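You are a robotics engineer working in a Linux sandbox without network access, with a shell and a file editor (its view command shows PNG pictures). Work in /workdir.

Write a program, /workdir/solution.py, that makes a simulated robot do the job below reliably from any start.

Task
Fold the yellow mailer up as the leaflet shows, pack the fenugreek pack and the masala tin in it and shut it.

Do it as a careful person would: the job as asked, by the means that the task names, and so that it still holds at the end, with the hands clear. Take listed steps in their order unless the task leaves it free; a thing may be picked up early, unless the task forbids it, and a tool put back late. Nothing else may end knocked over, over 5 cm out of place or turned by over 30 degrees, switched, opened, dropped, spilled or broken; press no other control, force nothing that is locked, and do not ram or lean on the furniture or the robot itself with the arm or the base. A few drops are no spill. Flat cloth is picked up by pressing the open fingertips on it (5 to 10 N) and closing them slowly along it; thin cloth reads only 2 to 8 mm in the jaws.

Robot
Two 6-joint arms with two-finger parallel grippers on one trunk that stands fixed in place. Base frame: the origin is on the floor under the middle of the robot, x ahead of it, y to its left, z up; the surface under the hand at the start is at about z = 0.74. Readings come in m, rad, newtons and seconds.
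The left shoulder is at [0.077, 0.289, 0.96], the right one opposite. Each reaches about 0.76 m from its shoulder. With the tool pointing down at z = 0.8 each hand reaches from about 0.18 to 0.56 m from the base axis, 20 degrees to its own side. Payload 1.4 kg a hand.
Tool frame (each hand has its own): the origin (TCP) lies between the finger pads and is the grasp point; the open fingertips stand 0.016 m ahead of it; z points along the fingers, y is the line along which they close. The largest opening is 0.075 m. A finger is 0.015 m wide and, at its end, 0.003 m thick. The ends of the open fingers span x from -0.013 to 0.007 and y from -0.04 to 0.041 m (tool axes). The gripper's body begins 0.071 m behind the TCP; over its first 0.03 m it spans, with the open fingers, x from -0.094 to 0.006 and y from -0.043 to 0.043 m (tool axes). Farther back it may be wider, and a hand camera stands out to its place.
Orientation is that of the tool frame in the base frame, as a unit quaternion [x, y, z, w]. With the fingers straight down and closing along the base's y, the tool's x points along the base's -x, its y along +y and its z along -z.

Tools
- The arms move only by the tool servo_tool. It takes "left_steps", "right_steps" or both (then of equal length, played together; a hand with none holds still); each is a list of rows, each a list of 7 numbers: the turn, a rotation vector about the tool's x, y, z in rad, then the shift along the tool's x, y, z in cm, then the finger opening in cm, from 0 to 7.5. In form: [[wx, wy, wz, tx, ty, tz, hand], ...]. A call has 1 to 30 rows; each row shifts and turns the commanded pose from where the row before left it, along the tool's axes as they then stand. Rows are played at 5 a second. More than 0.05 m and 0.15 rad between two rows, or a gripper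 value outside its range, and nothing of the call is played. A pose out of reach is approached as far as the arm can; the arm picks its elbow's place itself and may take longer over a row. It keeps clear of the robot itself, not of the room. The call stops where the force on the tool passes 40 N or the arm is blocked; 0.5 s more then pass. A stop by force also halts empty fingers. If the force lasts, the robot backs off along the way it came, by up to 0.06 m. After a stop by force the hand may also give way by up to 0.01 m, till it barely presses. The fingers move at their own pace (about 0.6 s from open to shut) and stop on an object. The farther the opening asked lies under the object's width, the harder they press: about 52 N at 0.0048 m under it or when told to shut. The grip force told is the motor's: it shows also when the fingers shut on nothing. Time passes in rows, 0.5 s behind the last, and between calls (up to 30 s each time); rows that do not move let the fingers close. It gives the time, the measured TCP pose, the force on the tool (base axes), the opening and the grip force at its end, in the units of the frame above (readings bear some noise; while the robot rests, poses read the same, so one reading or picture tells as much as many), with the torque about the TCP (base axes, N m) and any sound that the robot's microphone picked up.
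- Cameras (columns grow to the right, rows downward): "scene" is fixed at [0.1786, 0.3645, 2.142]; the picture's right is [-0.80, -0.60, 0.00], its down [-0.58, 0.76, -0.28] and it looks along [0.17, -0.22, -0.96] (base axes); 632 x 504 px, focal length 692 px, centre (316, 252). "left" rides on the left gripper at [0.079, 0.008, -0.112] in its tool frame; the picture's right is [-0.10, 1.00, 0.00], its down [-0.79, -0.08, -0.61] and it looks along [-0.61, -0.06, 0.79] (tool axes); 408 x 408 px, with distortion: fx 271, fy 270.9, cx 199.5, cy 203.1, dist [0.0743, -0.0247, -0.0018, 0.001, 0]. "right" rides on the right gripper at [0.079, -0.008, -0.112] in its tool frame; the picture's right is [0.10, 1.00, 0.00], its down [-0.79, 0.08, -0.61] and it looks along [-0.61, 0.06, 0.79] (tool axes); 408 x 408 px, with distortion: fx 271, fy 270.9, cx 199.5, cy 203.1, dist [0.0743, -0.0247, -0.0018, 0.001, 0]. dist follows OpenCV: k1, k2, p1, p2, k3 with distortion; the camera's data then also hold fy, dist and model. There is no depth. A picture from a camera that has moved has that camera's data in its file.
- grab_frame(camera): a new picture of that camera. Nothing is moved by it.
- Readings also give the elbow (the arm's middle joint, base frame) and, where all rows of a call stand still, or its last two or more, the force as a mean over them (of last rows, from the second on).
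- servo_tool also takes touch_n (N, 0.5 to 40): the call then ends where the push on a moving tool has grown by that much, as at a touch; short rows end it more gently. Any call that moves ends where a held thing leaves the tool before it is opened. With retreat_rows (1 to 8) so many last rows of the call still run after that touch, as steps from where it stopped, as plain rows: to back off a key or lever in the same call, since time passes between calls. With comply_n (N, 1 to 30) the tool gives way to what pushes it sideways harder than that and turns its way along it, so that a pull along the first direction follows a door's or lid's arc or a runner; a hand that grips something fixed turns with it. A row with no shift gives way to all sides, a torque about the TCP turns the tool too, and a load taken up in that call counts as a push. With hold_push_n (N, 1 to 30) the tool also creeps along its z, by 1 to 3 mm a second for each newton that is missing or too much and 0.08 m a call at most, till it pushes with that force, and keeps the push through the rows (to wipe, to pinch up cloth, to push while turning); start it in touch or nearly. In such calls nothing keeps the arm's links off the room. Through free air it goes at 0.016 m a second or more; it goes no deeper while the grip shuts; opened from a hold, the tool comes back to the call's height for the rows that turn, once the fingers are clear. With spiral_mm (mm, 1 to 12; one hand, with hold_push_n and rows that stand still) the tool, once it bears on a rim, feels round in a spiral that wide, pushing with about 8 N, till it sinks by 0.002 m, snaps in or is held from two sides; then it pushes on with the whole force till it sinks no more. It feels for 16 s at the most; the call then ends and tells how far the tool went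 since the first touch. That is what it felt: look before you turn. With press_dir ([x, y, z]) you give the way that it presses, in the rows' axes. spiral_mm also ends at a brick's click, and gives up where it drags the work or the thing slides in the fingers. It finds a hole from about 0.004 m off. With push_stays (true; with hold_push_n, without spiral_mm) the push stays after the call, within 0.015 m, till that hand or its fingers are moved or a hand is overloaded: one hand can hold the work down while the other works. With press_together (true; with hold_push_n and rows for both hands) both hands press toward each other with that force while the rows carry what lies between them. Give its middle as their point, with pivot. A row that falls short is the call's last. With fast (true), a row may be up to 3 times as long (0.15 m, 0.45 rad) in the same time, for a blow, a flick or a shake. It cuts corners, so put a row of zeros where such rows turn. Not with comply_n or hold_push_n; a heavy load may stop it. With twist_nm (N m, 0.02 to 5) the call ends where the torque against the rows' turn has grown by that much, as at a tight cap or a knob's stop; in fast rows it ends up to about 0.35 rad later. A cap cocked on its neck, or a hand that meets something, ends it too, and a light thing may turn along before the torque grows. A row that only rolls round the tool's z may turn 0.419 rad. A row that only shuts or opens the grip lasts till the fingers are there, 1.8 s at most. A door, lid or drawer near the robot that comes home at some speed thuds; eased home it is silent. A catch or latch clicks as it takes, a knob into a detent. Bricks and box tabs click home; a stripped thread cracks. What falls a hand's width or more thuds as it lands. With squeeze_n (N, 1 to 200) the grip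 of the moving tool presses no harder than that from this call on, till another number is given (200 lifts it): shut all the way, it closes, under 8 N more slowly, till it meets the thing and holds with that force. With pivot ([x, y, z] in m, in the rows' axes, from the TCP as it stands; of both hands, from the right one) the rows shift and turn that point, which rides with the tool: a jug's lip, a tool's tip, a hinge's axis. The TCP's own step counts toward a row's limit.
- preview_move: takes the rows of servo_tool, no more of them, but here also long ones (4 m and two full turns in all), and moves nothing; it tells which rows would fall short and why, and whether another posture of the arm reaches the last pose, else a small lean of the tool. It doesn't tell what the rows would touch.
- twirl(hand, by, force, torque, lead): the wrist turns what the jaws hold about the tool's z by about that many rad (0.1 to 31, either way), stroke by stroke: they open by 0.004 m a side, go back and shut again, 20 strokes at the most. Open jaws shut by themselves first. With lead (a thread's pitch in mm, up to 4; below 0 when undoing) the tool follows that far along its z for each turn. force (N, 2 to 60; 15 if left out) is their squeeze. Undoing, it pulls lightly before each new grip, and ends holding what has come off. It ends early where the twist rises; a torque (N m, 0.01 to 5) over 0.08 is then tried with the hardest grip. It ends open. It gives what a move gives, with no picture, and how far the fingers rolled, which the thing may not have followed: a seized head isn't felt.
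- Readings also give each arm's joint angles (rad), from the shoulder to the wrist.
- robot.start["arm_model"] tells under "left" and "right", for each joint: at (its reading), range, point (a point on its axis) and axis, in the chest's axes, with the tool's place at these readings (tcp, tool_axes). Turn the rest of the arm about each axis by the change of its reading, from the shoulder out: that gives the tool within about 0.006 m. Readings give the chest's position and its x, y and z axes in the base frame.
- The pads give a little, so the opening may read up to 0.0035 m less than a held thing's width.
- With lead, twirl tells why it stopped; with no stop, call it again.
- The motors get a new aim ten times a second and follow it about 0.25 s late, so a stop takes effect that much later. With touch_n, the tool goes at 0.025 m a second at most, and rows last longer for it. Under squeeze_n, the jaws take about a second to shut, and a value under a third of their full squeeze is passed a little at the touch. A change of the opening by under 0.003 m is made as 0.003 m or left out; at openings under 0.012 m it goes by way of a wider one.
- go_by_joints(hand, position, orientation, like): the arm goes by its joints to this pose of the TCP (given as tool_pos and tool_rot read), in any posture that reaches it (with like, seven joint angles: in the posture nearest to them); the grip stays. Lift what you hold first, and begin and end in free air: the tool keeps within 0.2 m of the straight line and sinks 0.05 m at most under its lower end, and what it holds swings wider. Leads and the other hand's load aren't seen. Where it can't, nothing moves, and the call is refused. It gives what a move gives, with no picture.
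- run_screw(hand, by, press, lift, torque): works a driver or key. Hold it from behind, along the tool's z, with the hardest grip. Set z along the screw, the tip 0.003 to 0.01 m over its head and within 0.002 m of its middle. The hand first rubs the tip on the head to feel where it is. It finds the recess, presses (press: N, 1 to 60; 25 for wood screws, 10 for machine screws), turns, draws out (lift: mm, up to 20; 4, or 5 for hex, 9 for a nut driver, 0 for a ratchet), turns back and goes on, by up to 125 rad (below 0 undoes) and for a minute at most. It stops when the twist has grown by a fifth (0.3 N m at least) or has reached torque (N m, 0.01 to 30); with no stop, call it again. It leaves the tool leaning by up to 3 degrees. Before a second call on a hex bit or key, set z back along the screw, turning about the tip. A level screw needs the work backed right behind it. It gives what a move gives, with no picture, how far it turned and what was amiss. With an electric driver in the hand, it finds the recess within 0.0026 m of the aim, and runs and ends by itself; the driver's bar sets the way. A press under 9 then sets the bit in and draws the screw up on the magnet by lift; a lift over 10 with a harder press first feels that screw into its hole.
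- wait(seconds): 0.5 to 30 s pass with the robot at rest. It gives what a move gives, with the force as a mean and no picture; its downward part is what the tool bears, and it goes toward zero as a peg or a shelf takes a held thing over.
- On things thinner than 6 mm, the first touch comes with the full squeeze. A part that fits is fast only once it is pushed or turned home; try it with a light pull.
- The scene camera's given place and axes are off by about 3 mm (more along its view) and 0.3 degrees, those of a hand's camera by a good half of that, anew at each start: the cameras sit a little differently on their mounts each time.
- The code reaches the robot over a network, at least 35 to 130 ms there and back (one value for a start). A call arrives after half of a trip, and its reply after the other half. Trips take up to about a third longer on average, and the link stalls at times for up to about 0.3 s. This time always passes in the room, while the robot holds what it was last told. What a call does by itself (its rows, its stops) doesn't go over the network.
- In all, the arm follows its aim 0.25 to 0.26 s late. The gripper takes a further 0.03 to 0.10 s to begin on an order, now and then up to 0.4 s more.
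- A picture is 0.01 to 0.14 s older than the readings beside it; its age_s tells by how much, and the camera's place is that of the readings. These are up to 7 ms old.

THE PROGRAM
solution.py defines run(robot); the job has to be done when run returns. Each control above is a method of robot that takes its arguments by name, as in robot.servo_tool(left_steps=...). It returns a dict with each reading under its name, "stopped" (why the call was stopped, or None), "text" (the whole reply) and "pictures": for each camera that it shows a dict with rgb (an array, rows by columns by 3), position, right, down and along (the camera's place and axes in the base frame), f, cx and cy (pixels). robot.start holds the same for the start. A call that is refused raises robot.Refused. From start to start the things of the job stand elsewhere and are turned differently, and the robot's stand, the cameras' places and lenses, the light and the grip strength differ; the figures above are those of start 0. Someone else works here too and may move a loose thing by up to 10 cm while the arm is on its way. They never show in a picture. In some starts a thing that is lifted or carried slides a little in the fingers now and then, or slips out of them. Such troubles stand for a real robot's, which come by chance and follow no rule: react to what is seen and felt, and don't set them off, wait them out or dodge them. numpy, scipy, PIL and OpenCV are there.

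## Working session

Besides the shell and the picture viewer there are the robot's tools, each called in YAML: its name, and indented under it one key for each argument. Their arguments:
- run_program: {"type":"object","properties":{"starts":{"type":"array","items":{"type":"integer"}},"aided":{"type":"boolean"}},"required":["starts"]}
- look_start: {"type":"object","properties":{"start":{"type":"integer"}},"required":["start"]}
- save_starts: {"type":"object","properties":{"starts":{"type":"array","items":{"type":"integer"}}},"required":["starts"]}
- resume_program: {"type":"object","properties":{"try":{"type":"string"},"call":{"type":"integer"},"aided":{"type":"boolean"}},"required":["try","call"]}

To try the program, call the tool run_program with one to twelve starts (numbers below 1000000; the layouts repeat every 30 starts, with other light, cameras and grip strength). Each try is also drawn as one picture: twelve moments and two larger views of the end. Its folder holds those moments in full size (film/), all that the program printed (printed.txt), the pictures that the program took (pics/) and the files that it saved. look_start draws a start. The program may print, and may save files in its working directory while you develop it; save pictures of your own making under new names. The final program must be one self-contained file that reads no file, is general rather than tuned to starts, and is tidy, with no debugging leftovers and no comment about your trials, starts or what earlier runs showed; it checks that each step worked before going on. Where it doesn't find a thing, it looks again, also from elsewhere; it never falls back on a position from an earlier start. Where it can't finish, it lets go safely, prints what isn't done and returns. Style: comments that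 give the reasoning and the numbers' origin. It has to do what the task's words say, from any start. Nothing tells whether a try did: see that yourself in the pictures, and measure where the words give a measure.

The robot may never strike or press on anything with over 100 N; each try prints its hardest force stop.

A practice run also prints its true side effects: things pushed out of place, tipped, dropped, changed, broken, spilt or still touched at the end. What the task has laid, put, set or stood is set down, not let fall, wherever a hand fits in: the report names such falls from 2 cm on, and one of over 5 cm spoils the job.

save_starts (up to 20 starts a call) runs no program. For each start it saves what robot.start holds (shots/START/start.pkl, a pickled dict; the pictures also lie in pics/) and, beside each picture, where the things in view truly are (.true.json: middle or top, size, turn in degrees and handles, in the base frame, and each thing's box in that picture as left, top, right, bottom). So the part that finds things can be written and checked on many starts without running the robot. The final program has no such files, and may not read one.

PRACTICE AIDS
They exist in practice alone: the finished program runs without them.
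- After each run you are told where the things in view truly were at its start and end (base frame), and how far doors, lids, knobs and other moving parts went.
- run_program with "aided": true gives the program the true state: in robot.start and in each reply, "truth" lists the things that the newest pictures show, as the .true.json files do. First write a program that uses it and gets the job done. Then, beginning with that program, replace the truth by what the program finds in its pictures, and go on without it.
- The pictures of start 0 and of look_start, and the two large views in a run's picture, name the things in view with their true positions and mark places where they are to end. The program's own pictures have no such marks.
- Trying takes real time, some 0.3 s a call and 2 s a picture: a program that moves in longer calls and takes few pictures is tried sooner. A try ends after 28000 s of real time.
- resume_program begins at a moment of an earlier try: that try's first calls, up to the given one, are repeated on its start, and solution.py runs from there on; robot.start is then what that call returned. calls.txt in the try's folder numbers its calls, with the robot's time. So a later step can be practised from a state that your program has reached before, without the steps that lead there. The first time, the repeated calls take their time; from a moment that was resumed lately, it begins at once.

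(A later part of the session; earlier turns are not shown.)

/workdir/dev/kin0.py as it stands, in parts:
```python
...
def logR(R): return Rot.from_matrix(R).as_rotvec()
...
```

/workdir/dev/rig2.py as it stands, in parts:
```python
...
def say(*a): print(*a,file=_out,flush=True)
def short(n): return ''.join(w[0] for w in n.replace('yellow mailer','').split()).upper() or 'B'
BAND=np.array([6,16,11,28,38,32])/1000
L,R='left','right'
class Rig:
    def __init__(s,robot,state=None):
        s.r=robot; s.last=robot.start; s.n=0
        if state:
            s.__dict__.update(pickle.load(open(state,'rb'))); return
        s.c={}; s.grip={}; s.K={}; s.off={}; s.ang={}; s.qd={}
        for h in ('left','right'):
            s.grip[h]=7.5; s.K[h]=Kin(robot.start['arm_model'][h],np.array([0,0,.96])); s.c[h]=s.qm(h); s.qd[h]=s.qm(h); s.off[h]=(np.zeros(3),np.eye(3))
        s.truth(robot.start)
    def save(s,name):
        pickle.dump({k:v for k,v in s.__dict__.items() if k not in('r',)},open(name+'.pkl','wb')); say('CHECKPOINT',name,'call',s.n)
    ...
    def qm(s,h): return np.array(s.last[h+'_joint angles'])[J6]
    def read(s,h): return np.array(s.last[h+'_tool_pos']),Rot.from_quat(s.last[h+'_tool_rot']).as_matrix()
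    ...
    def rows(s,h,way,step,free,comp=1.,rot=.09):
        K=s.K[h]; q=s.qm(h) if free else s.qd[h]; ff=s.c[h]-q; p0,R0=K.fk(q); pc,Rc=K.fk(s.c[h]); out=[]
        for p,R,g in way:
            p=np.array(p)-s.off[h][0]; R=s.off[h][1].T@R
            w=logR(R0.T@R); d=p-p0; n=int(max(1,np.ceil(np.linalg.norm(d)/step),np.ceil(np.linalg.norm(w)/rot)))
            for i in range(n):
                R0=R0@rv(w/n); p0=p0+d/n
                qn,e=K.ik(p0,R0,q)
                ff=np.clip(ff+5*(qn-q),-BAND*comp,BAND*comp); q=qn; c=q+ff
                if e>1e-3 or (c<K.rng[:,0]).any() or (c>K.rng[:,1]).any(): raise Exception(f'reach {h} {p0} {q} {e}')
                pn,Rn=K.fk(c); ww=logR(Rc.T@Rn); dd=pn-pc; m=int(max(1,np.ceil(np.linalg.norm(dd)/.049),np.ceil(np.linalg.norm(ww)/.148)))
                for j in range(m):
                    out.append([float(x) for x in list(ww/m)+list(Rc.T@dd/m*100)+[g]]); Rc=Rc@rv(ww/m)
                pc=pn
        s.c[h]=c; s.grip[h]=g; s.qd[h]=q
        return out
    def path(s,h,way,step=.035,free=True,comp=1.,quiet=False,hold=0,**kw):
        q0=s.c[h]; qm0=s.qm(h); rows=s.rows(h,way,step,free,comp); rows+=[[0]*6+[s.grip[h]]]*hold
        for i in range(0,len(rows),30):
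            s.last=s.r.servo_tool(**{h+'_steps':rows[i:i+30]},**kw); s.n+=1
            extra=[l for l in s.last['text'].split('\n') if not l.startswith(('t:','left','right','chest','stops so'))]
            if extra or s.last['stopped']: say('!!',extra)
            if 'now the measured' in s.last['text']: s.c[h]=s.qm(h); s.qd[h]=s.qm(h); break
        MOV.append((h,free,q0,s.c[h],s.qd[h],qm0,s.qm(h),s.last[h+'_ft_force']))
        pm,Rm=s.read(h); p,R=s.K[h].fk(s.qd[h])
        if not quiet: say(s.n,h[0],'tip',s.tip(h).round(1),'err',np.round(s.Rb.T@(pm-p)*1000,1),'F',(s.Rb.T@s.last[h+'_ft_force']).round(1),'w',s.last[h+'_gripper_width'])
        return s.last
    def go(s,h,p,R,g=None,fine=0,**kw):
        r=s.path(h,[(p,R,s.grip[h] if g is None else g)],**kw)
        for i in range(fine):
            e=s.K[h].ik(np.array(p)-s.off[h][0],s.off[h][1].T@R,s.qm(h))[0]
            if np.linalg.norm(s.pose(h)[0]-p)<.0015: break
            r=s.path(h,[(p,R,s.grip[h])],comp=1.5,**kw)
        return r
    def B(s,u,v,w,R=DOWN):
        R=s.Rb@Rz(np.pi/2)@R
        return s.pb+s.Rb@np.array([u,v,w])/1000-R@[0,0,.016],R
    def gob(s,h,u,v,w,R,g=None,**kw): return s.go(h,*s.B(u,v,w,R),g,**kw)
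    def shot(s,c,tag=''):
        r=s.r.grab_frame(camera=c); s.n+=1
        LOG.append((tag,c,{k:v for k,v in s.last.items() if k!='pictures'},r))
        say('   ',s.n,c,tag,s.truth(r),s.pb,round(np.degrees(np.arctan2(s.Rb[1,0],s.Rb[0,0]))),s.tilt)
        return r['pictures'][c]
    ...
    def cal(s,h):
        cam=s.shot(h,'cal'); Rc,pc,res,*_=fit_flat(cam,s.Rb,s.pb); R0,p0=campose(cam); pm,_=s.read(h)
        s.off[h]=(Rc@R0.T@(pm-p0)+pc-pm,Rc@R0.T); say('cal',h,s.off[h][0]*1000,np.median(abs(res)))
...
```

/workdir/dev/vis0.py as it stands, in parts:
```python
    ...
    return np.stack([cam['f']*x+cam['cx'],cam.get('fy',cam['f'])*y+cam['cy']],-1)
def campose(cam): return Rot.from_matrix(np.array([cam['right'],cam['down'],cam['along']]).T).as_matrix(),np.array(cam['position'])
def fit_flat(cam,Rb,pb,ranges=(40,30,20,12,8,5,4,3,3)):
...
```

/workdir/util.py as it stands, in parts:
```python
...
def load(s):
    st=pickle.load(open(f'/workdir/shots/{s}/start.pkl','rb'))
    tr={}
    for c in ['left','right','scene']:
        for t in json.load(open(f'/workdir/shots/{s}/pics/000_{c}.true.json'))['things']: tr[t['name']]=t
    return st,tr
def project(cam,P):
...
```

run_program:
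  starts: [19]
  aided: true

```text
start 19: the program ran to its end; ended at 44 s after 44 calls; force stops 0; side effects: spice mailer is still touched; picture: runs/005_start19/film.png
truly, at the start (base frame, m): yellow mailer middle [0.354, 0.083, 0.741], turned -92.0 degrees; fenugreek pack middle [0.507, -0.314, 0.758], turned -88.0 degrees; yellow mailer inside top [0.358, 0.083, 0.743], turned -92.0 degrees; masala tin middle [0.413, -0.318, 0.758], turned -88.0 degrees; yellow mailer front wall middle [0.261, 0.086, 0.741], turned to 0.0 degrees (shut 90.0, open 0.0); yellow mailer right front ear middle [0.258, -0.042, 0.741], turned to -0.0 degrees (shut 90.0, open 0.0); yellow mailer right outer wall middle [0.35, -0.052, 0.741], turned to 0.0 degrees (shut 90.0, open 0.0); yellow mailer left front ear middle [0.266, 0.213, 0.741], turned to -0.0 degrees (shut 90.0, open 0.0); yellow mailer right inner wall middle [0.348, -0.121, 0.741], turned to 0.0 degrees (shut 90.0, open 0.0); yellow mailer right wall top middle [0.349, -0.087, 0.741], turned to 0.0 degrees (shut 90.0, open 0.0); yellow mailer left outer wall middle [0.358, 0.218, 0.741], turned to 0.0 degrees (shut 90.0, open 0.0); yellow mailer back wall middle [0.447, 0.08, 0.741], turned to -0.0 degrees (shut 90.0, open 0.0); bamboo board middle [0.46, -0.316, 0.744], turned -88.0 degrees; yellow mailer right back ear middle [0.442, -0.047, 0.741], turned to 0.0 degrees (shut 90.0, open 0.0); yellow mailer left wall top middle [0.359, 0.253, 0.741], turned to 0.0 degrees (shut 90.0, open 0.0); yellow mailer left back ear middle [0.45, 0.208, 0.741], turned to 0.0 degrees (shut 90.0, open 0.0)
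truly, at the end (base frame, m): yellow mailer middle [0.354, 0.083, 0.741], turned -92.0 degrees; fenugreek pack middle [0.507, -0.314, 0.758], turned -88.0 degrees; yellow mailer inside top [0.358, 0.083, 0.743], turned -92.0 degrees; masala tin middle [0.413, -0.318, 0.758], turned -88.0 degrees; yellow mailer left outer wall middle [0.358, 0.218, 0.741], turned to 0.0 degrees (shut 90.0, open 0.0); yellow mailer back wall middle [0.447, 0.08, 0.741], turned to 0.0 degrees (shut 90.0, open 0.0); yellow mailer right inner wall middle [0.348, -0.121, 0.742], turned to -0.0 degrees (shut 90.0, open 0.0); yellow mailer front wall middle [0.261, 0.086, 0.742], turned to 0.0 degrees (shut 90.0, open 0.0); yellow mailer left back ear middle [0.449, 0.208, 0.742], turned to 0.0 degrees (shut 90.0, open 0.0); yellow mailer left wall top middle [0.359, 0.253, 0.742], turned to -0.0 degrees (shut 90.0, open 0.0); yellow mailer right wall top middle [0.349, -0.087, 0.742], turned to -0.0 degrees (shut 90.0, open 0.0); yellow mailer left front ear middle [0.266, 0.213, 0.742], turned to 0.0 degrees (shut 90.0, open 0.0); yellow mailer right outer wall middle [0.35, -0.052, 0.742], turned to 0.0 degrees (shut 90.0, open 0.0); yellow mailer left inner wall middle [0.36, 0.287, 0.742], turned to -0.0 degrees (shut 90.0, open 0.0); yellow mailer lid middle [0.538, 0.077, 0.741], turned to -0.0 degrees (shut 90.0, open 0.0); yellow mailer right front ear middle [0.258, -0.041, 0.742], turned to -0.0 degrees (shut 90.0, open 0.0)
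truly, parts that move: yellow mailer front wall turns from 90 (shut) to 0 (open) degrees: 0 at the start, 0 to 0 on the way, 0 at the end; yellow mailer right front ear turns from 90 (shut) to 0 (open) degrees: -0 at the start, -0 to -0 on the way, -0 at the end; yellow mailer right outer wall turns from 90 (shut) to 0 (open) degrees: 0 at the start, 0 to 0 on the way, 0 at the end; yellow mailer left front ear turns from 90 (shut) to 0 (open) degrees: -0 at the start, -0 to -0 on the way, 0 at the end; yellow mailer right inner wall turns from 90 (shut) to 0 (open) degrees: 0 at the start, 0 to 0 on the way, -0 at the end; yellow mailer right wall top turns from 90 (shut) to 0 (open) degrees: 0 at the start, 0 to 0 on the way, -0 at the end; yellow mailer left outer wall turns from 90 (shut) to 0 (open) degrees: 0 at the start, 0 to 0 on the way, 0 at the end; yellow mailer back wall turns from 90 (shut) to 0 (open) degrees: -0 at the start, -0 to -0 on the way, 0 at the end
```

```bash
cd /workdir; cat $(ls -d runs/* | tail -1)/out.txt
```

```text
1 l tip [-43.    7.3 119.2] err [-2.8  6.8 -0.8] F [-0.5 -2.1 -0.4] w 0.0
    2 left cal  [0.354 0.083 0.741] -92 0
cal left [-0.972 -0.717 -4.597] 0.4219324686770564
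3 l tip [-50.5   2.4  37.9] err [-0.4  2.2 -2.1] F [-2.9 -2.9  0.3] w 0.0
4 l tip [-48.    5.7   2.8] err [1.8 5.3 2.8] F [-0.5  0.5  1.7] w 0.0
5 l tip [-46.9   6.2  -2.2] err [ 2.9  5.8 22.8] F [ 0.2 -1.4 13.7] w 0.0
6 r tip [195.    2.6 122.9] err [-4.7  2.5  2.8] F [1.1 0.9 1. ] w 0.0
    7 right cal  [0.354 0.083 0.741] -92 0
cal right [-1.306 -1.316  4.369] 0.32165510185121426
8 r tip [245.7   2.3  14.4] err [ 3.5  2.1 -0.5] F [-1.3  2.1  2.2] w 0.0
9 r tip [236.3  -0.2  17.3] err [-5.4 -0.2  2.1] F [ 0.2 -0.5  1.3] w 0.0
10 r tip [249.   -6.9  13. ] err [ 6.6 -6.5 -1.8] F [-0.3 -3.2  0.9] w 0.0
CHECKPOINT a call 10
11 r tip [237.6   5.2   1.8] err [-4.1  4.9  4.6] F [1.7 1.4 1.3] w 0.0
    12 right   [0.354 0.083 0.741] -92 0
13 r tip [235.6   4.7   1.4] err [5.8 4.4 4.3] F [ 5.6 -2.1  7.6] w 0.0
    14 right   [0.354 0.083 0.741] -92 0
15 r tip [235.6   2.3   2. ] err [ 8.3  2.2 -1.9] F [ 3.6  0.7 -2.3] w 0.0
    16 right   [0.354 0.083 0.741] -92 0
17 r tip [235.6 -10.8   3.9] err [ 10.1 -10.2  -5.9] F [ 2.6  0.5 -2.2] w 0.0
    18 right   [0.354 0.083 0.741] -92 0
19 r tip [225.   -8.4  15.9] err [ 2.9 -7.9 -4.1] F [ 0.3 -0.3 -2.2] w 0.0
    20 right   [0.354 0.083 0.741] -92 0
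21 r tip [217.9  -8.2  29.5] err [ 2.8 -7.7 -5.5] F [ 0.4 -0.1 -2. ] w 0.0
    22 right   [0.354 0.083 0.741] -92 0
23 r tip [206.8  -9.   45. ] err [ 1.7 -8.5 -5. ] F [ 1.3  0.6 -2. ] w 0.0
    24 right   [0.354 0.083 0.741] -92 0
25 r tip [196.1  -7.1  52.1] err [ 5.6 -6.7 -7.8] F [ 0.7 -0.3 -2.5] w 0.0
    26 right   [0.354 0.083 0.741] -92 0
27 r tip [164.9  -0.1  58.2] err [ 4.5 -0.2 -1.7] F [ 1.7 -3.7  1.9] w 0.0
    28 right   [0.354 0.083 0.741] -92 0
29 r tip [143.1   3.8  54. ] err [ 2.9  3.5 -0.9] F [ 2.4 -3.   0.5] w 0.0
    30 right   [0.354 0.083 0.741] -92 0
31 r tip [122.1   2.7  48.9] err [ 1.9  2.4 -1. ] F [ 1.7 -3.2  0. ] w 0.0
    32 right   [0.354 0.083 0.741] -92 0
33 r tip [101.2   3.8  43.9] err [ 0.9  3.4 -1. ] F [ 2.2 -2.3  0.6] w 0.0
    34 right   [0.354 0.083 0.741] -92 0
35 r tip [82.7  3.3 39.1] err [ 2.4  3.  -0.8] F [ 2.1 -3.5  0.6] w 0.0
    36 right   [0.354 0.083 0.741] -92 0
37 r tip [82.3  3.7 39.1] err [17.   3.4  4.2] F [ 2.8 -3.2  1.4] w 0.0
    38 right   [0.354 0.083 0.741] -92 0
    39 scene   [0.354 0.083 0.741] -92 0
40 r tip [265.5  -0.2  64.6] err [15.6 -0.   4.5] F [-0.4  3.2 -1.2] w 0.0
    41 scene   [0.354 0.083 0.741] -92 0
    42 right   [0.354 0.083 0.741] -92 0
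    44 right   [0.354 0.083 0.741] -92 0
```

```bash
cd /workdir; cat > dev/show.py <<'E'
import sys,pickle,glob,cv2,numpy as np
# usage: show.py run idx... [-c x0,y0,x1,y1] [-s scale] [-n cols]
a=sys.argv[1:]; crop=None; sc=1; nc=4
for f in ('-c','-s','-n'):
    if f in a:
        i=a.index(f); v=a[i+1]; del a[i:i+2]
        if f=='-c': crop=list(map(int,v.split(',')))
        if f=='-s': sc=float(v)
        if f=='-n': nc=int(v)
d=sorted(glob.glob('/workdir/runs/*'))[-1] if a[0]=='-' else glob.glob(f'/workdir/runs/{int(a[0]):03d}_*')[0]
LOG=pickle.load(open(d+'/log.pkl','rb'))[1]
ims=[]
for i in (map(int,a[1:]) if len(a)>1 else range(len(LOG))):
    tag,c,rd,r=LOG[i][:4]; im=r['pictures'][c]['rgb'][...,::-1]
    if c=='scene':
        sys.path.insert(0,'/workdir'); from util import project
        tr={t['name']:t for t in r.get('truth',[])}
        p=tr['yellow mailer']['centre'] if 'yellow mailer' in tr else [.38,.1,.74]
        q=project(r['pictures'][c],np.array(p)+[0,0,.03]); f=r['pictures'][c]['f']/np.linalg.norm(np.array(p)-r['pictures'][c]['position'])
        k=408/(f*.56); im=cv2.warpAffine(im,np.array([[k,0,204-k*q[0]],[0,k,204-k*q[1]]]),(408,408),flags=cv2.INTER_CUBIC)
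    if crop: im=im[crop[1]:crop[3],crop[0]:crop[2]]
    im=cv2.resize(im,None,fx=sc,fy=sc,interpolation=cv2.INTER_CUBIC); im=(255*(im/255.)**.8).astype(np.uint8)
    cv2.putText(im,f'{i} {c[0]} {tag}',(4,16),0,.55,(0,0,255),2); ims.append(im)
while len(ims)%nc and len(ims)>nc: ims.append(ims[0]*0)
cv2.imwrite('/workdir/v/a.png',np.vstack([np.hstack(ims[k:k+nc]) for k in range(0,len(ims),nc)]))
E
python3 dev/show.py - 2 3 4 5 -c 130,100,280,250 -s 2.5; python3 - <<'E'
import pickle
LOG=pickle.load(open('/workdir/runs/005_start19/log.pkl','rb'))[1]
print(LOG[15][2]['text'])
E
```

```text
t: 31.6
left_tool_pos: [0.3624, 0.1266, 0.7593]
left_tool_rot: [0.054, 0.99, 0.128, 0.003]
left_ft_force: [0.6, -0.7, 14.3]
left_moment: [-0.01, 0.02, 0.07]
left_gripper_width: 0.0
left_gripper_force: 44.1
left_joint angles: [0.571, 0.815, 0.0, 1.621, 0.829, 1.796, 0.476]
left_elbow: [0.239, 0.1852, 1.141]
right_tool_pos: [0.3556, -0.004, 0.7911]
right_tool_rot: [0.012, 0.983, 0.184, 0.005]
right_ft_force: [-3.3, -2.7, 1.4]
right_moment: [0.05, 0.07, 0.02]
right_gripper_width: 0.0
right_gripper_force: 43.6
right_joint angles: [0.609, 0.689, 0.0, 1.735, 0.489, 1.279, 0.665]
right_elbow: [0.2141, -0.193, 1.164]
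right hand out of reach, approached as far as the arm can: row 1 (row 1: the arm would meet the other arm; short by 0.003 m and 0.0 rad)
right joints allow a turn about the tool's z of: [1.396, 0.0]
chest position: [0.0, -0.0003, 0.9598]
chest axes: [[1.0, 0.0, 0.0002], [0.0, 1.0, 0.0001], [-0.0002, -0.0001, 1.0]]
```

View /workdir/v/a.png

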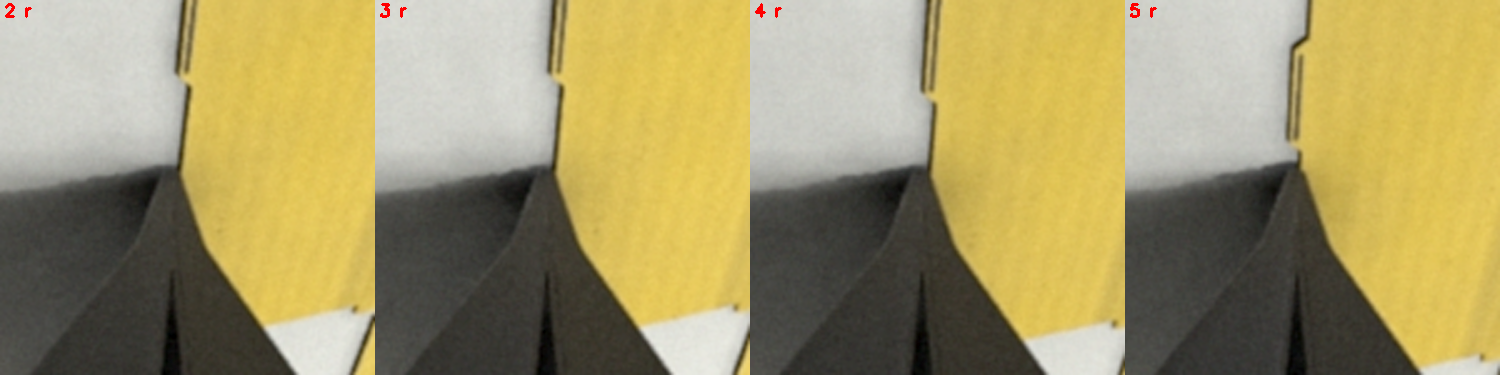

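```bash
cd /workdir/dev; cat > e3.py <<'E'
def main(robot):
    g=Rig(robot); D=[]
    def step(dc,n=1,hold=0):
        kw={}
        for h in (L,R):
            K=g.K[h]; rows=[]
            for i in range(n):
                pc,Rc=K.fk(g.c[h]); g.c[h]=g.c[h]+dc/n; pn,Rn=K.fk(g.c[h])
                rows.append([float(x) for x in list(logR(Rc.T@Rn))+list(Rc.T@(pn-pc)*100)+[g.grip[h]]])
            kw[h+'_steps']=rows+[[0]*6+[g.grip[h]]]*hold
        g.last=robot.servo_tool(**kw); D.append((dc,[g.c[h].copy() for h in (L,R)],[g.qm(h) for h in (L,R)],g.last['t']))
    for y,z,x in ((.2,.86,.4),(.35,.83,.33)):
        g.go(L,[x,y,z],DOWN); g.go(R,[x,-y,z],DOWN)
        a=np.array([5,-7,7,12,12,12])/1000
        for sg,n in ((1,6),(-1,10),(1,10)):
            for i in range(n): step(sg*a)
            step(0*a); step(0*a,hold=10)
        for sg in (-1,1,-1,1):
            step(sg*a*12,n=2); step(0*a); step(0*a,hold=10)
    pickle.dump(D,open('D.pkl','wb'))
E
cat rig2.py e3.py > ../solution.py
```

```text
(no output)
```

run_program:
  starts: [3,8]

```text
start 3: the program crashed; ended at 2 s after 1 calls; force stops 0; side effects: none; picture: runs/006_start3/film.png
truly, at the start (base frame, m): yellow mailer middle [0.4, 0.069, 0.741], turned -68.0 degrees; fenugreek pack middle [0.519, -0.301, 0.758], turned 84.0 degrees; yellow mailer inside top [0.404, 0.071, 0.743], turned -68.0 degrees; masala tin middle [0.612, -0.311, 0.758], turned 84.0 degrees; yellow mailer front wall middle [0.314, 0.035, 0.741], turned to 0.0 degrees (shut 90.0, open 0.0); yellow mailer left front ear middle [0.267, 0.153, 0.741], turned to -0.0 degrees (shut 90.0, open 0.0); yellow mailer left outer wall middle [0.349, 0.195, 0.741], turned to 0.0 degrees (shut 90.0, open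 0.0); yellow mailer right front ear middle [0.362, -0.083, 0.741], turned to -0.0 degrees (shut 90.0, open 0.0); yellow mailer left wall top middle [0.336, 0.227, 0.741], turned to 0.0 degrees (shut 90.0, open 0.0); yellow mailer back wall middle [0.486, 0.104, 0.741], turned to -0.0 degrees (shut 90.0, open 0.0); yellow mailer right outer wall middle [0.45, -0.056, 0.741], turned to 0.0 degrees (shut 90.0, open 0.0); yellow mailer left inner wall middle [0.324, 0.259, 0.741], turned to 0.0 degrees (shut 90.0, open 0.0); yellow mailer left back ear middle [0.437, 0.222, 0.741], turned to 0.0 degrees (shut 90.0, open 0.0); yellow mailer right wall top middle [0.463, -0.088, 0.741], turned to 0.0 degrees (shut 90.0, open 0.0); yellow mailer right back ear middle [0.532, -0.015, 0.741], turned to 0.0 degrees (shut 90.0, open 0.0); yellow mailer right inner wall middle [0.476, -0.12, 0.741], turned to 0.0 degrees (shut 90.0, open 0.0)
truly, at the end (base frame, m): yellow mailer middle [0.4, 0.069, 0.741], turned -68.0 degrees; fenugreek pack middle [0.519, -0.301, 0.758], turned 84.0 degrees; yellow mailer inside top [0.404, 0.071, 0.743], turned -68.0 degrees; masala tin middle [0.612, -0.311, 0.758], turned 84.0 degrees; yellow mailer left back ear middle [0.437, 0.222, 0.741], turned to 0.0 degrees (shut 90.0, open 0.0); yellow mailer left outer wall middle [0.349, 0.195, 0.741], turned to 0.0 degrees (shut 90.0, open 0.0); yellow mailer left wall top middle [0.336, 0.227, 0.741], turned to 0.0 degrees (shut 90.0, open 0.0); yellow mailer left inner wall middle [0.324, 0.259, 0.741], turned to 0.0 degrees (shut 90.0, open 0.0); yellow mailer back wall middle [0.486, 0.104, 0.741], turned to -0.0 degrees (shut 90.0, open 0.0); yellow mailer left lid wing middle [0.529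, 0.246, 0.741], turned to 0.0 degrees (shut 90.0, open 0.0); yellow mailer left front ear middle [0.267, 0.153, 0.741], turned to -0.0 degrees (shut 90.0, open 0.0); yellow mailer lid middle [0.571, 0.138, 0.741], turned to -0.0 degrees (shut 90.0, open 0.0); yellow mailer front wall middle [0.314, 0.035, 0.741], turned to 0.0 degrees (shut 90.0, open 0.0); yellow mailer tuck flap middle [0.652, 0.171, 0.741], turned to -0.0 degrees (shut 90.0, open 0.0); yellow mailer right back ear middle [0.532, -0.015, 0.741], turned to 0.0 degrees (shut 90.0, open 0.0); yellow mailer right outer wall middle [0.45, -0.056, 0.741], turned to 0.0 degrees (shut 90.0, open 0.0)
truly, parts that move: yellow mailer front wall turns from 90 (shut) to 0 (open) degrees: 0 at the start, 0 to 0 on the way, 0 at the end; yellow mailer left front ear turns from 90 (shut) to 0 (open) degrees: -0 at the start, -0 to -0 on the way, -0 at the end; yellow mailer left outer wall turns from 90 (shut) to 0 (open) degrees: 0 at the start, 0 to 0 on the way, 0 at the end; yellow mailer right front ear turns from 90 (shut) to 0 (open) degrees: -0 at the start, -0 to -0 on the way, -0 at the end; yellow mailer left wall top turns from 90 (shut) to 0 (open) degrees: 0 at the start, 0 to 0 on the way, 0 at the end; yellow mailer back wall turns from 90 (shut) to 0 (open) degrees: -0 at the start, -0 to -0 on the way, -0 at the end; yellow mailer right outer wall turns from 90 (shut) to 0 (open) degrees: 0 at the start, 0 to 0 on the way, 0 at the end; yellow mailer left inner wall turns from 90 (shut) to 0 (open) degrees: 0 at the start, 0 to 0 on the way, 0 at the end
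Traceback (most recent call last):
  File "solution.py", line 84, in run
    try: main(robot)
         ~~~~^^^^^^^
  File "solution.py", line 98, in main
    g.go(L,[x,y,z],DOWN); g.go(R,[x,-y,z],DOWN)
    ~~~~^^^^^^^^^^^^^^^^
  File "solution.py", line 64, in go
    r=s.path(h,[(p,R,s.grip[h] if g is None else g)],**kw)
  File "solution.py", line 61, in path
    if not quiet: say(s.n,h[0],'tip',s.tip(h).round(1),'err',np.round(s.Rb.T@(pm-p)*1000,1),'F',(s.Rb.T@s.last[h+'_ft_force']).round(1),'w',s.last[h+'_gripper_width'])
                                     ~~~~~^^^
  File "solution.py", line 35, in tip
    p,R=s.pose(h); return s.Rb.T@(p+R@[0,0,.016]-s.pb)*1000
                          ^^^^
AttributeError: 'Rig' object has no attribute 'Rb'

start 8: the program crashed; ended at 1 s after 1 calls; force stops 0; side effects: none; picture: runs/006_start8/film.png
truly, at the start (base frame, m): yellow mailer middle [0.437, 0.282, 0.741], turned -67.0 degrees; fenugreek pack middle [0.509, -0.112, 0.758], turned -37.0 degrees; yellow mailer inside top [0.44, 0.283, 0.743], turned -67.0 degrees; masala tin middle [0.452, -0.186, 0.758], turned -37.0 degrees; yellow mailer front wall middle [0.351, 0.246, 0.741], turned to 0.0 degrees (shut 90.0, open 0.0); yellow mailer right front ear middle [0.401, 0.129, 0.741], turned to -0.0 degrees (shut 90.0, open 0.0); yellow mailer left front ear middle [0.303, 0.364, 0.741], turned to -0.0 degrees (shut 90.0, open 0.0); yellow mailer right outer wall middle [0.489, 0.157, 0.741], turned to 0.0 degrees (shut 90.0, open 0.0); yellow mailer left outer wall middle [0.385, 0.406, 0.741], turned to 0.0 degrees (shut 90.0, open 0.0); yellow mailer right wall top middle [0.502, 0.125, 0.741], turned to 0.0 degrees (shut 90.0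, open 0.0); yellow mailer back wall middle [0.523, 0.318, 0.741], turned to -0.0 degrees (shut 90.0, open 0.0); yellow mailer left wall top middle [0.371, 0.438, 0.741], turned to 0.0 degrees (shut 90.0, open 0.0); yellow mailer right inner wall middle [0.515, 0.093, 0.741], turned to 0.0 degrees (shut 90.0, open 0.0); yellow mailer right back ear middle [0.57, 0.199, 0.741], turned to 0.0 degrees (shut 90.0, open 0.0); yellow t-shirt middle [0.633, -0.39, 0.772], its own corners (two of the hem, then the upper outer ends) [[0.554, -0.395, 0.741], [0.626, -0.387, 0.741], [0.682, -0.489, 0.741], [0.578, -0.313, 0.741]], the middle of its top edge [0.717, -0.413, 0.745], 21% lying open; yellow mailer left inner wall middle [0.358, 0.47, 0.741], turned to 0.0 degrees (shut 90.0, open 0.0)
truly, at the end (base frame, m): yellow mailer middle [0.437, 0.282, 0.741], turned -67.0 degrees; fenugreek pack middle [0.509, -0.112, 0.758], turned -37.0 degrees; yellow mailer inside top [0.44, 0.283, 0.743], turned -67.0 degrees; masala tin middle [0.452, -0.186, 0.758], turned -37.0 degrees; yellow mailer front wall middle [0.351, 0.246, 0.741], turned to 0.0 degrees (shut 90.0, open 0.0); yellow mailer right front ear middle [0.401, 0.129, 0.741], turned to -0.0 degrees (shut 90.0, open 0.0); yellow mailer right outer wall middle [0.489, 0.157, 0.741], turned to 0.0 degrees (shut 90.0, open 0.0); yellow mailer right wall top middle [0.502, 0.125, 0.741], turned to 0.0 degrees (shut 90.0, open 0.0); yellow mailer right inner wall middle [0.515, 0.093, 0.741], turned to 0.0 degrees (shut 90.0, open 0.0); yellow mailer back wall middle [0.523, 0.318, 0.741], turned to -0.0 degrees (shut 90.0, open 0.0); yellow mailer right back ear middle [0.57, 0.199, 0.741], turned to 0.0 degrees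 (shut 90.0, open 0.0); yellow mailer left front ear middle [0.303, 0.364, 0.741], turned to -0.0 degrees (shut 90.0, open 0.0); yellow mailer left outer wall middle [0.385, 0.406, 0.741], turned to 0.0 degrees (shut 90.0, open 0.0); yellow mailer left wall top middle [0.371, 0.438, 0.741], turned to 0.0 degrees (shut 90.0, open 0.0); yellow mailer left back ear middle [0.472, 0.435, 0.741], turned to 0.0 degrees (shut 90.0, open 0.0); yellow mailer lid middle [0.607, 0.353, 0.741], turned to -0.0 degrees (shut 90.0, open 0.0)
truly, parts that move: yellow mailer front wall turns from 90 (shut) to 0 (open) degrees: 0 at the start, 0 to 0 on the way, 0 at the end; yellow mailer right front ear turns from 90 (shut) to 0 (open) degrees: -0 at the start, -0 to -0 on the way, -0 at the end; yellow mailer left front ear turns from 90 (shut) to 0 (open) degrees: -0 at the start, -0 to -0 on the way, -0 at the end; yellow mailer right outer wall turns from 90 (shut) to 0 (open) degrees: 0 at the start, 0 to 0 on the way, 0 at the end; yellow mailer left outer wall turns from 90 (shut) to 0 (open) degrees: 0 at the start, 0 to 0 on the way, 0 at the end; yellow mailer right wall top turns from 90 (shut) to 0 (open) degrees: 0 at the start, 0 to 0 on the way, 0 at the end; yellow mailer back wall turns from 90 (shut) to 0 (open) degrees: -0 at the start, -0 to -0 on the way, -0 at the end; yellow mailer left wall top turns from 90 (shut) to 0 (open) degrees: 0 at the start, 0 to 0 on the way, 0 at the end
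Traceback (most recent call last):
  File "solution.py", line 84, in run
    try: main(robot)
         ~~~~^^^^^^^
  File "solution.py", line 98, in main
    g.go(L,[x,y,z],DOWN); g.go(R,[x,-y,z],DOWN)
    ~~~~^^^^^^^^^^^^^^^^
  File "solution.py", line 64, in go
    r=s.path(h,[(p,R,s.grip[h] if g is None else g)],**kw)
  File "solution.py", line 61, in path
    if not quiet: say(s.n,h[0],'tip',s.tip(h).round(1),'err',np.round(s.Rb.T@(pm-p)*1000,1),'F',(s.Rb.T@s.last[h+'_ft_force']).round(1),'w',s.last[h+'_gripper_width'])
                                     ~~~~~^^^
  File "solution.py", line 35, in tip
    p,R=s.pose(h); return s.Rb.T@(p+R@[0,0,.016]-s.pb)*1000
                          ^^^^
AttributeError: 'Rig' object has no attribute 'Rb'
```

```bash
cd /workdir; python3 - <<'E'
import pickle,glob,numpy as np,cv2
fs=sorted(glob.glob('runs/*/D.pkl'))
im=np.full((4*230,6*320,3),255,np.uint8)
for r,(f,h) in enumerate([(f,h) for f in fs for h in (0,1)]):
    D=pickle.load(open(f,'rb'))
    E=np.array([d[2][h]-d[1][h] for d in D])*1000
    for j in range(6):
        x0=j*320;y0=r*230+115; k=[6,3,3,2,2,2][j]
        for e in range(-50,51,10):
            if abs(e*k)<115: cv2.line(im,(x0,y0-e*k),(x0+310,y0-e*k),(0,0,0) if e==0 else (220,220,220))
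        for i,e in enumerate(E[:,j]): cv2.circle(im,(int(x0+i*3.4+4),int(y0-e*k)),2,(0,0,255) if not D[i][0].any() else (255,0,0),-1)
cv2.imwrite('v/a.png',im)
E
```

```text
(no output)
```

View /workdir/v/a.png

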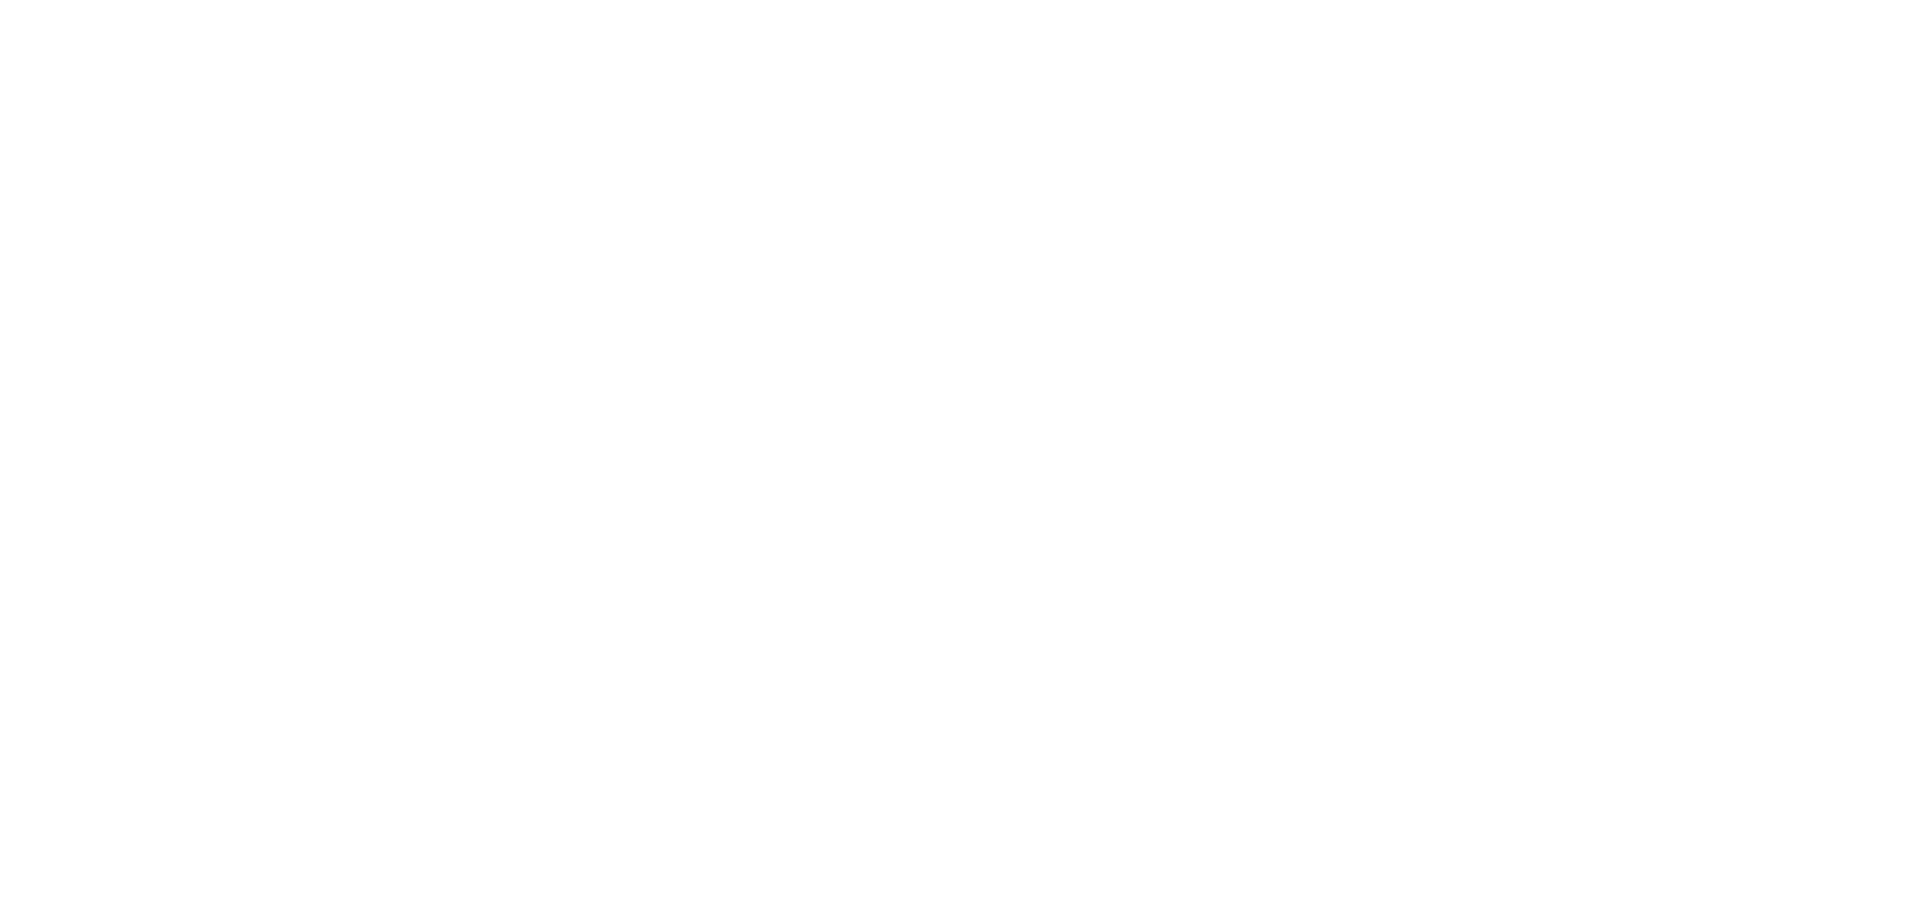

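run_program:
  starts: [3]
  aided: true

```text
start 3: the program ran to its end; ended at 114 s after 92 calls; force stops 0; side effects: none; picture: runs/007_start3/film.png
truly, at the start (base frame, m): yellow mailer middle [0.4, 0.069, 0.741], turned -68.0 degrees; fenugreek pack middle [0.519, -0.301, 0.758], turned 84.0 degrees; yellow mailer inside top [0.404, 0.071, 0.743], turned -68.0 degrees; masala tin middle [0.612, -0.311, 0.758], turned 84.0 degrees; yellow mailer front wall middle [0.314, 0.035, 0.741], turned to 0.0 degrees (shut 90.0, open 0.0); yellow mailer left front ear middle [0.267, 0.153, 0.741], turned to -0.0 degrees (shut 90.0, open 0.0); yellow mailer left outer wall middle [0.349, 0.195, 0.741], turned to 0.0 degrees (shut 90.0, open 0.0); yellow mailer right front ear middle [0.362, -0.083, 0.741], turned to -0.0 degrees (shut 90.0, open 0.0); yellow mailer left wall top middle [0.336, 0.227, 0.741], turned to 0.0 degrees (shut 90.0, open 0.0); yellow mailer back wall middle [0.486, 0.104, 0.741], turned to -0.0 degrees (shut 90.0, open 0.0); yellow mailer right outer wall middle [0.45, -0.056, 0.741], turned to 0.0 degrees (shut 90.0, open 0.0); yellow mailer left inner wall middle [0.324, 0.259, 0.741], turned to 0.0 degrees (shut 90.0, open 0.0); yellow mailer left back ear middle [0.437, 0.222, 0.741], turned to 0.0 degrees (shut 90.0, open 0.0); yellow mailer right wall top middle [0.463, -0.088, 0.741], turned to 0.0 degrees (shut 90.0, open 0.0); yellow mailer right back ear middle [0.532, -0.015, 0.741], turned to 0.0 degrees (shut 90.0, open 0.0); yellow mailer right inner wall middle [0.476, -0.12, 0.741], turned to 0.0 degrees (shut 90.0, open 0.0)
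truly, at the end (base frame, m): yellow mailer middle [0.4, 0.069, 0.741], turned -68.0 degrees; fenugreek pack middle [0.519, -0.301, 0.758], turned 84.0 degrees; yellow mailer inside top [0.404, 0.071, 0.743], turned -68.0 degrees; masala tin middle [0.612, -0.311, 0.758], turned 84.0 degrees; yellow mailer left inner wall middle [0.324, 0.259, 0.741], turned to 0.0 degrees (shut 90.0, open 0.0); yellow mailer left wall top middle [0.336, 0.227, 0.741], turned to 0.0 degrees (shut 90.0, open 0.0); yellow mailer left outer wall middle [0.349, 0.195, 0.741], turned to 0.0 degrees (shut 90.0, open 0.0); yellow mailer left back ear middle [0.437, 0.222, 0.741], turned to 0.0 degrees (shut 90.0, open 0.0); yellow mailer left front ear middle [0.267, 0.153, 0.741], turned to -0.0 degrees (shut 90.0, open 0.0); yellow mailer left lid wing middle [0.529, 0.246, 0.741], turned to 0.0 degrees (shut 90.0, open 0.0); bamboo board middle [0.566, -0.306, 0.744], turned 84.0 degrees; yellow mailer right front ear middle [0.362, -0.083, 0.741], turned to -0.0 degrees (shut 90.0, open 0.0); yellow mailer right inner wall middle [0.476, -0.12, 0.741], turned to 0.0 degrees (shut 90.0, open 0.0); yellow mailer back wall middle [0.486, 0.104, 0.741], turned to -0.0 degrees (shut 90.0, open 0.0); yellow mailer right wall top middle [0.463, -0.088, 0.741], turned to 0.0 degrees (shut 90.0, open 0.0); yellow mailer front wall middle [0.314, 0.035, 0.741], turned to 0.0 degrees (shut 90.0, open 0.0)
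truly, parts that move: yellow mailer front wall turns from 90 (shut) to 0 (open) degrees: 0 at the start, 0 to 0 on the way, 0 at the end; yellow mailer left front ear turns from 90 (shut) to 0 (open) degrees: -0 at the start, -0 to -0 on the way, -0 at the end; yellow mailer left outer wall turns from 90 (shut) to 0 (open) degrees: 0 at the start, 0 to 0 on the way, 0 at the end; yellow mailer right front ear turns from 90 (shut) to 0 (open) degrees: -0 at the start, -0 to -0 on the way, -0 at the end; yellow mailer left wall top turns from 90 (shut) to 0 (open) degrees: 0 at the start, 0 to 0 on the way, 0 at the end; yellow mailer back wall turns from 90 (shut) to 0 (open) degrees: -0 at the start, -0 to -0 on the way, -0 at the end; yellow mailer right outer wall turns from 90 (shut) to 0 (open) degrees: 0 at the start, 0 to 0 on the way, 0 at the end; yellow mailer left inner wall turns from 90 (shut) to 0 (open) degrees: 0 at the start, 0 to 0 on the way, 0 at the end
```

```bash
cd /workdir; python3 - <<'E'
import pickle,glob,numpy as np,cv2
fs=sorted(glob.glob('runs/*/D.pkl'))
im=np.full((2*230,6*320,3),255,np.uint8)
for r,(f,h) in enumerate([(f,h) for f in fs for h in (0,1)]):
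    D=pickle.load(open(f,'rb'))
    E=np.array([d[2][h]-d[1][h] for d in D])*1000
    for j in range(6):
        x0=j*320;y0=r*230+115; k=[6,3,3,2,2,2][j]
        for e in range(-50,51,10):
            if abs(e*k)<115: cv2.line(im,(x0,y0-e*k),(x0+310,y0-e*k),(0,0,0) if e==0 else (220,220,220))
        for i,e in enumerate(E[:,j]): cv2.circle(im,(int(x0+i*3.4+4),int(y0-e*k)),2,(0,0,255) if not D[i][0].any() else (255,0,0),-1)
cv2.imwrite('v/a.png',im)
E
```

```text
(no output)
```

View /workdir/v/a.png

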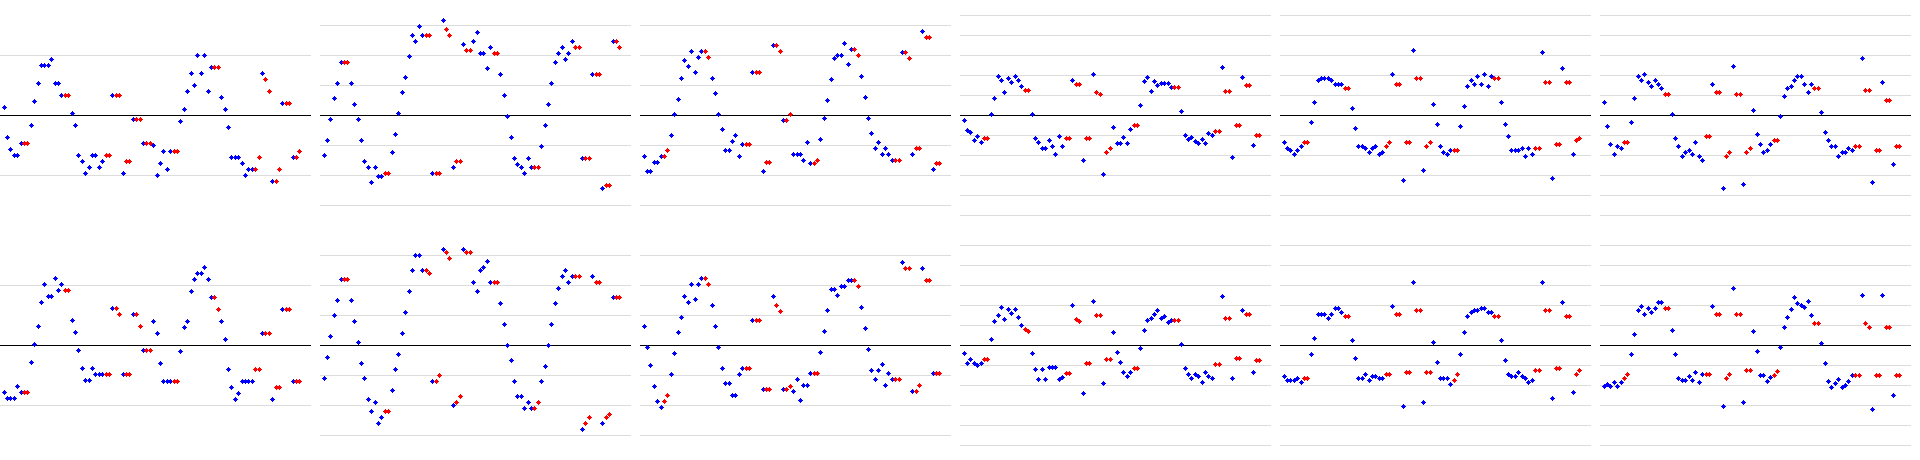

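```bash
cd /workdir/dev; python3 - <<'E'
s=open('rig2.py').read()
s=s.replace("BAND=np.array([6,16,11,28,38,32])/1000","BAND=np.array([7,21,16,12,15,14])/1000")
s=s.replace("quiet=False,hold=0,","quiet=False,hold=2,")
s=s.replace("if not l.startswith(('t:','left','right','chest','stops so'))]","if not l.startswith(('t:','left_','right_','left joints','right joints','chest','stops so'))]")
s=s.replace("if 'now the measured' in s.last['text']: s.c[h]=s.qm(h); s.qd[h]=s.qm(h); break","if 'now the measured' in s.last['text']: s.c[h]=s.qm(h); s.qd[h]=s.qm(h); break\n            if 'out of reach' in s.last['text']: s.c[h]=s.qm(h)+(s.c[h]-s.qd[h]); s.qd[h]=s.qm(h); break")
s=s.replace("""r=s.path(h,[(p,R,s.grip[h])],comp=1.5,**kw)""","""r=s.path(h,[(p,R,s.grip[h])],**kw)""")
s=s.replace("ff=np.clip(ff+5*(qn-q),-BAND*comp,BAND*comp)","ff=np.clip(ff+8*(qn-q),-BAND*comp,BAND*comp)")
s=s.replace("""    def B(s,u,v,w,R=DOWN):
        R=s.Rb@Rz(np.pi/2)@R
        return s.pb+s.Rb@np.array([u,v,w])/1000-R@[0,0,.016],R
    def gob(s,h,u,v,w,R,g=None,**kw): return s.go(h,*s.B(u,v,w,R),g,**kw)""","""    def B(s,u,v,w,R=DOWN,pt=(0,0,16)):
        R=s.Rb@Rz(np.pi/2)@R
        return s.pb+s.Rb@np.array([u,v,w])/1000-R@np.array(pt)/1000,R
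    def gob(s,h,u,v,w,R,g=None,pt=(0,0,16),**kw):
        s.pt=pt; return s.go(h,*s.B(u,v,w,R,pt),g,**kw)
    def pathb(s,h,way,pt=(0,0,16),**kw):
        s.pt=pt; return s.path(h,[(*s.B(*w[:4],pt),w[4] if len(w)>4 else s.grip[h]) for w in way],**kw)""")
s=s.replace("p+R@[0,0,.016]-s.pb)*1000","p+R@np.array(s.pt)/1000-s.pb)*1000").replace("s.r=robot; s.last=robot.start; s.n=0","s.r=robot; s.last=robot.start; s.n=0; s.pt=(0,0,16)")
open('rig2.py','w').write(s)
E
cat > e2.py <<'E'
def main(robot):
    g=Rig(robot)
    g.gob(L,-40,0,120,DOWN,0); g.cal(L)
    RL=Rx(-.35)@DOWN
    g.gob(L,-70,0,40,RL); g.gob(L,-70,0,0,RL,step=.01); g.gob(L,-70,0,-25,RL,step=.01,free=False)
    g.gob(R,200,0,120,DOWN,0); g.cal(R)
    g.save('a')
    for tilt,op in ((.1,7.5),(.25,5),(0,0),(-.3,0)):
        say('tilt',tilt,op)
        RR=Rx(tilt)@DOWN; pt=(0,-op*5,16) if op else (0,3,16)
        g.gob(R,240,0,12,RR,op,pt,fine=1)
        g.gob(R,240,0,-4,RR,None,pt,step=.005); g.shot(R)
        g.gob(R,228,0,-4,RR,None,pt,step=.005,free=False)
        g.gob(R,226,0,4,RR,None,pt,step=.003,free=False); g.shot(R)
        g.gob(R,224,0,12,RR,None,pt,step=.003,free=False); g.shot(R)
        g.gob(R,220,0,25,RR,None,pt,step=.003,free=False); g.shot(R)
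        if g.ang['ROW']>5: break
    g.save('b')
    for u,w in ((215,35),(205,50),(190,60),(160,60),(140,55),(120,50),(100,45)):
        g.gob(R,u,0,w,RR,None,pt,step=.005,free=False); g.shot(R)
    g.shot('scene')
E
cat rig2.py e2.py > ../solution.py
```

```text
(no output)
```

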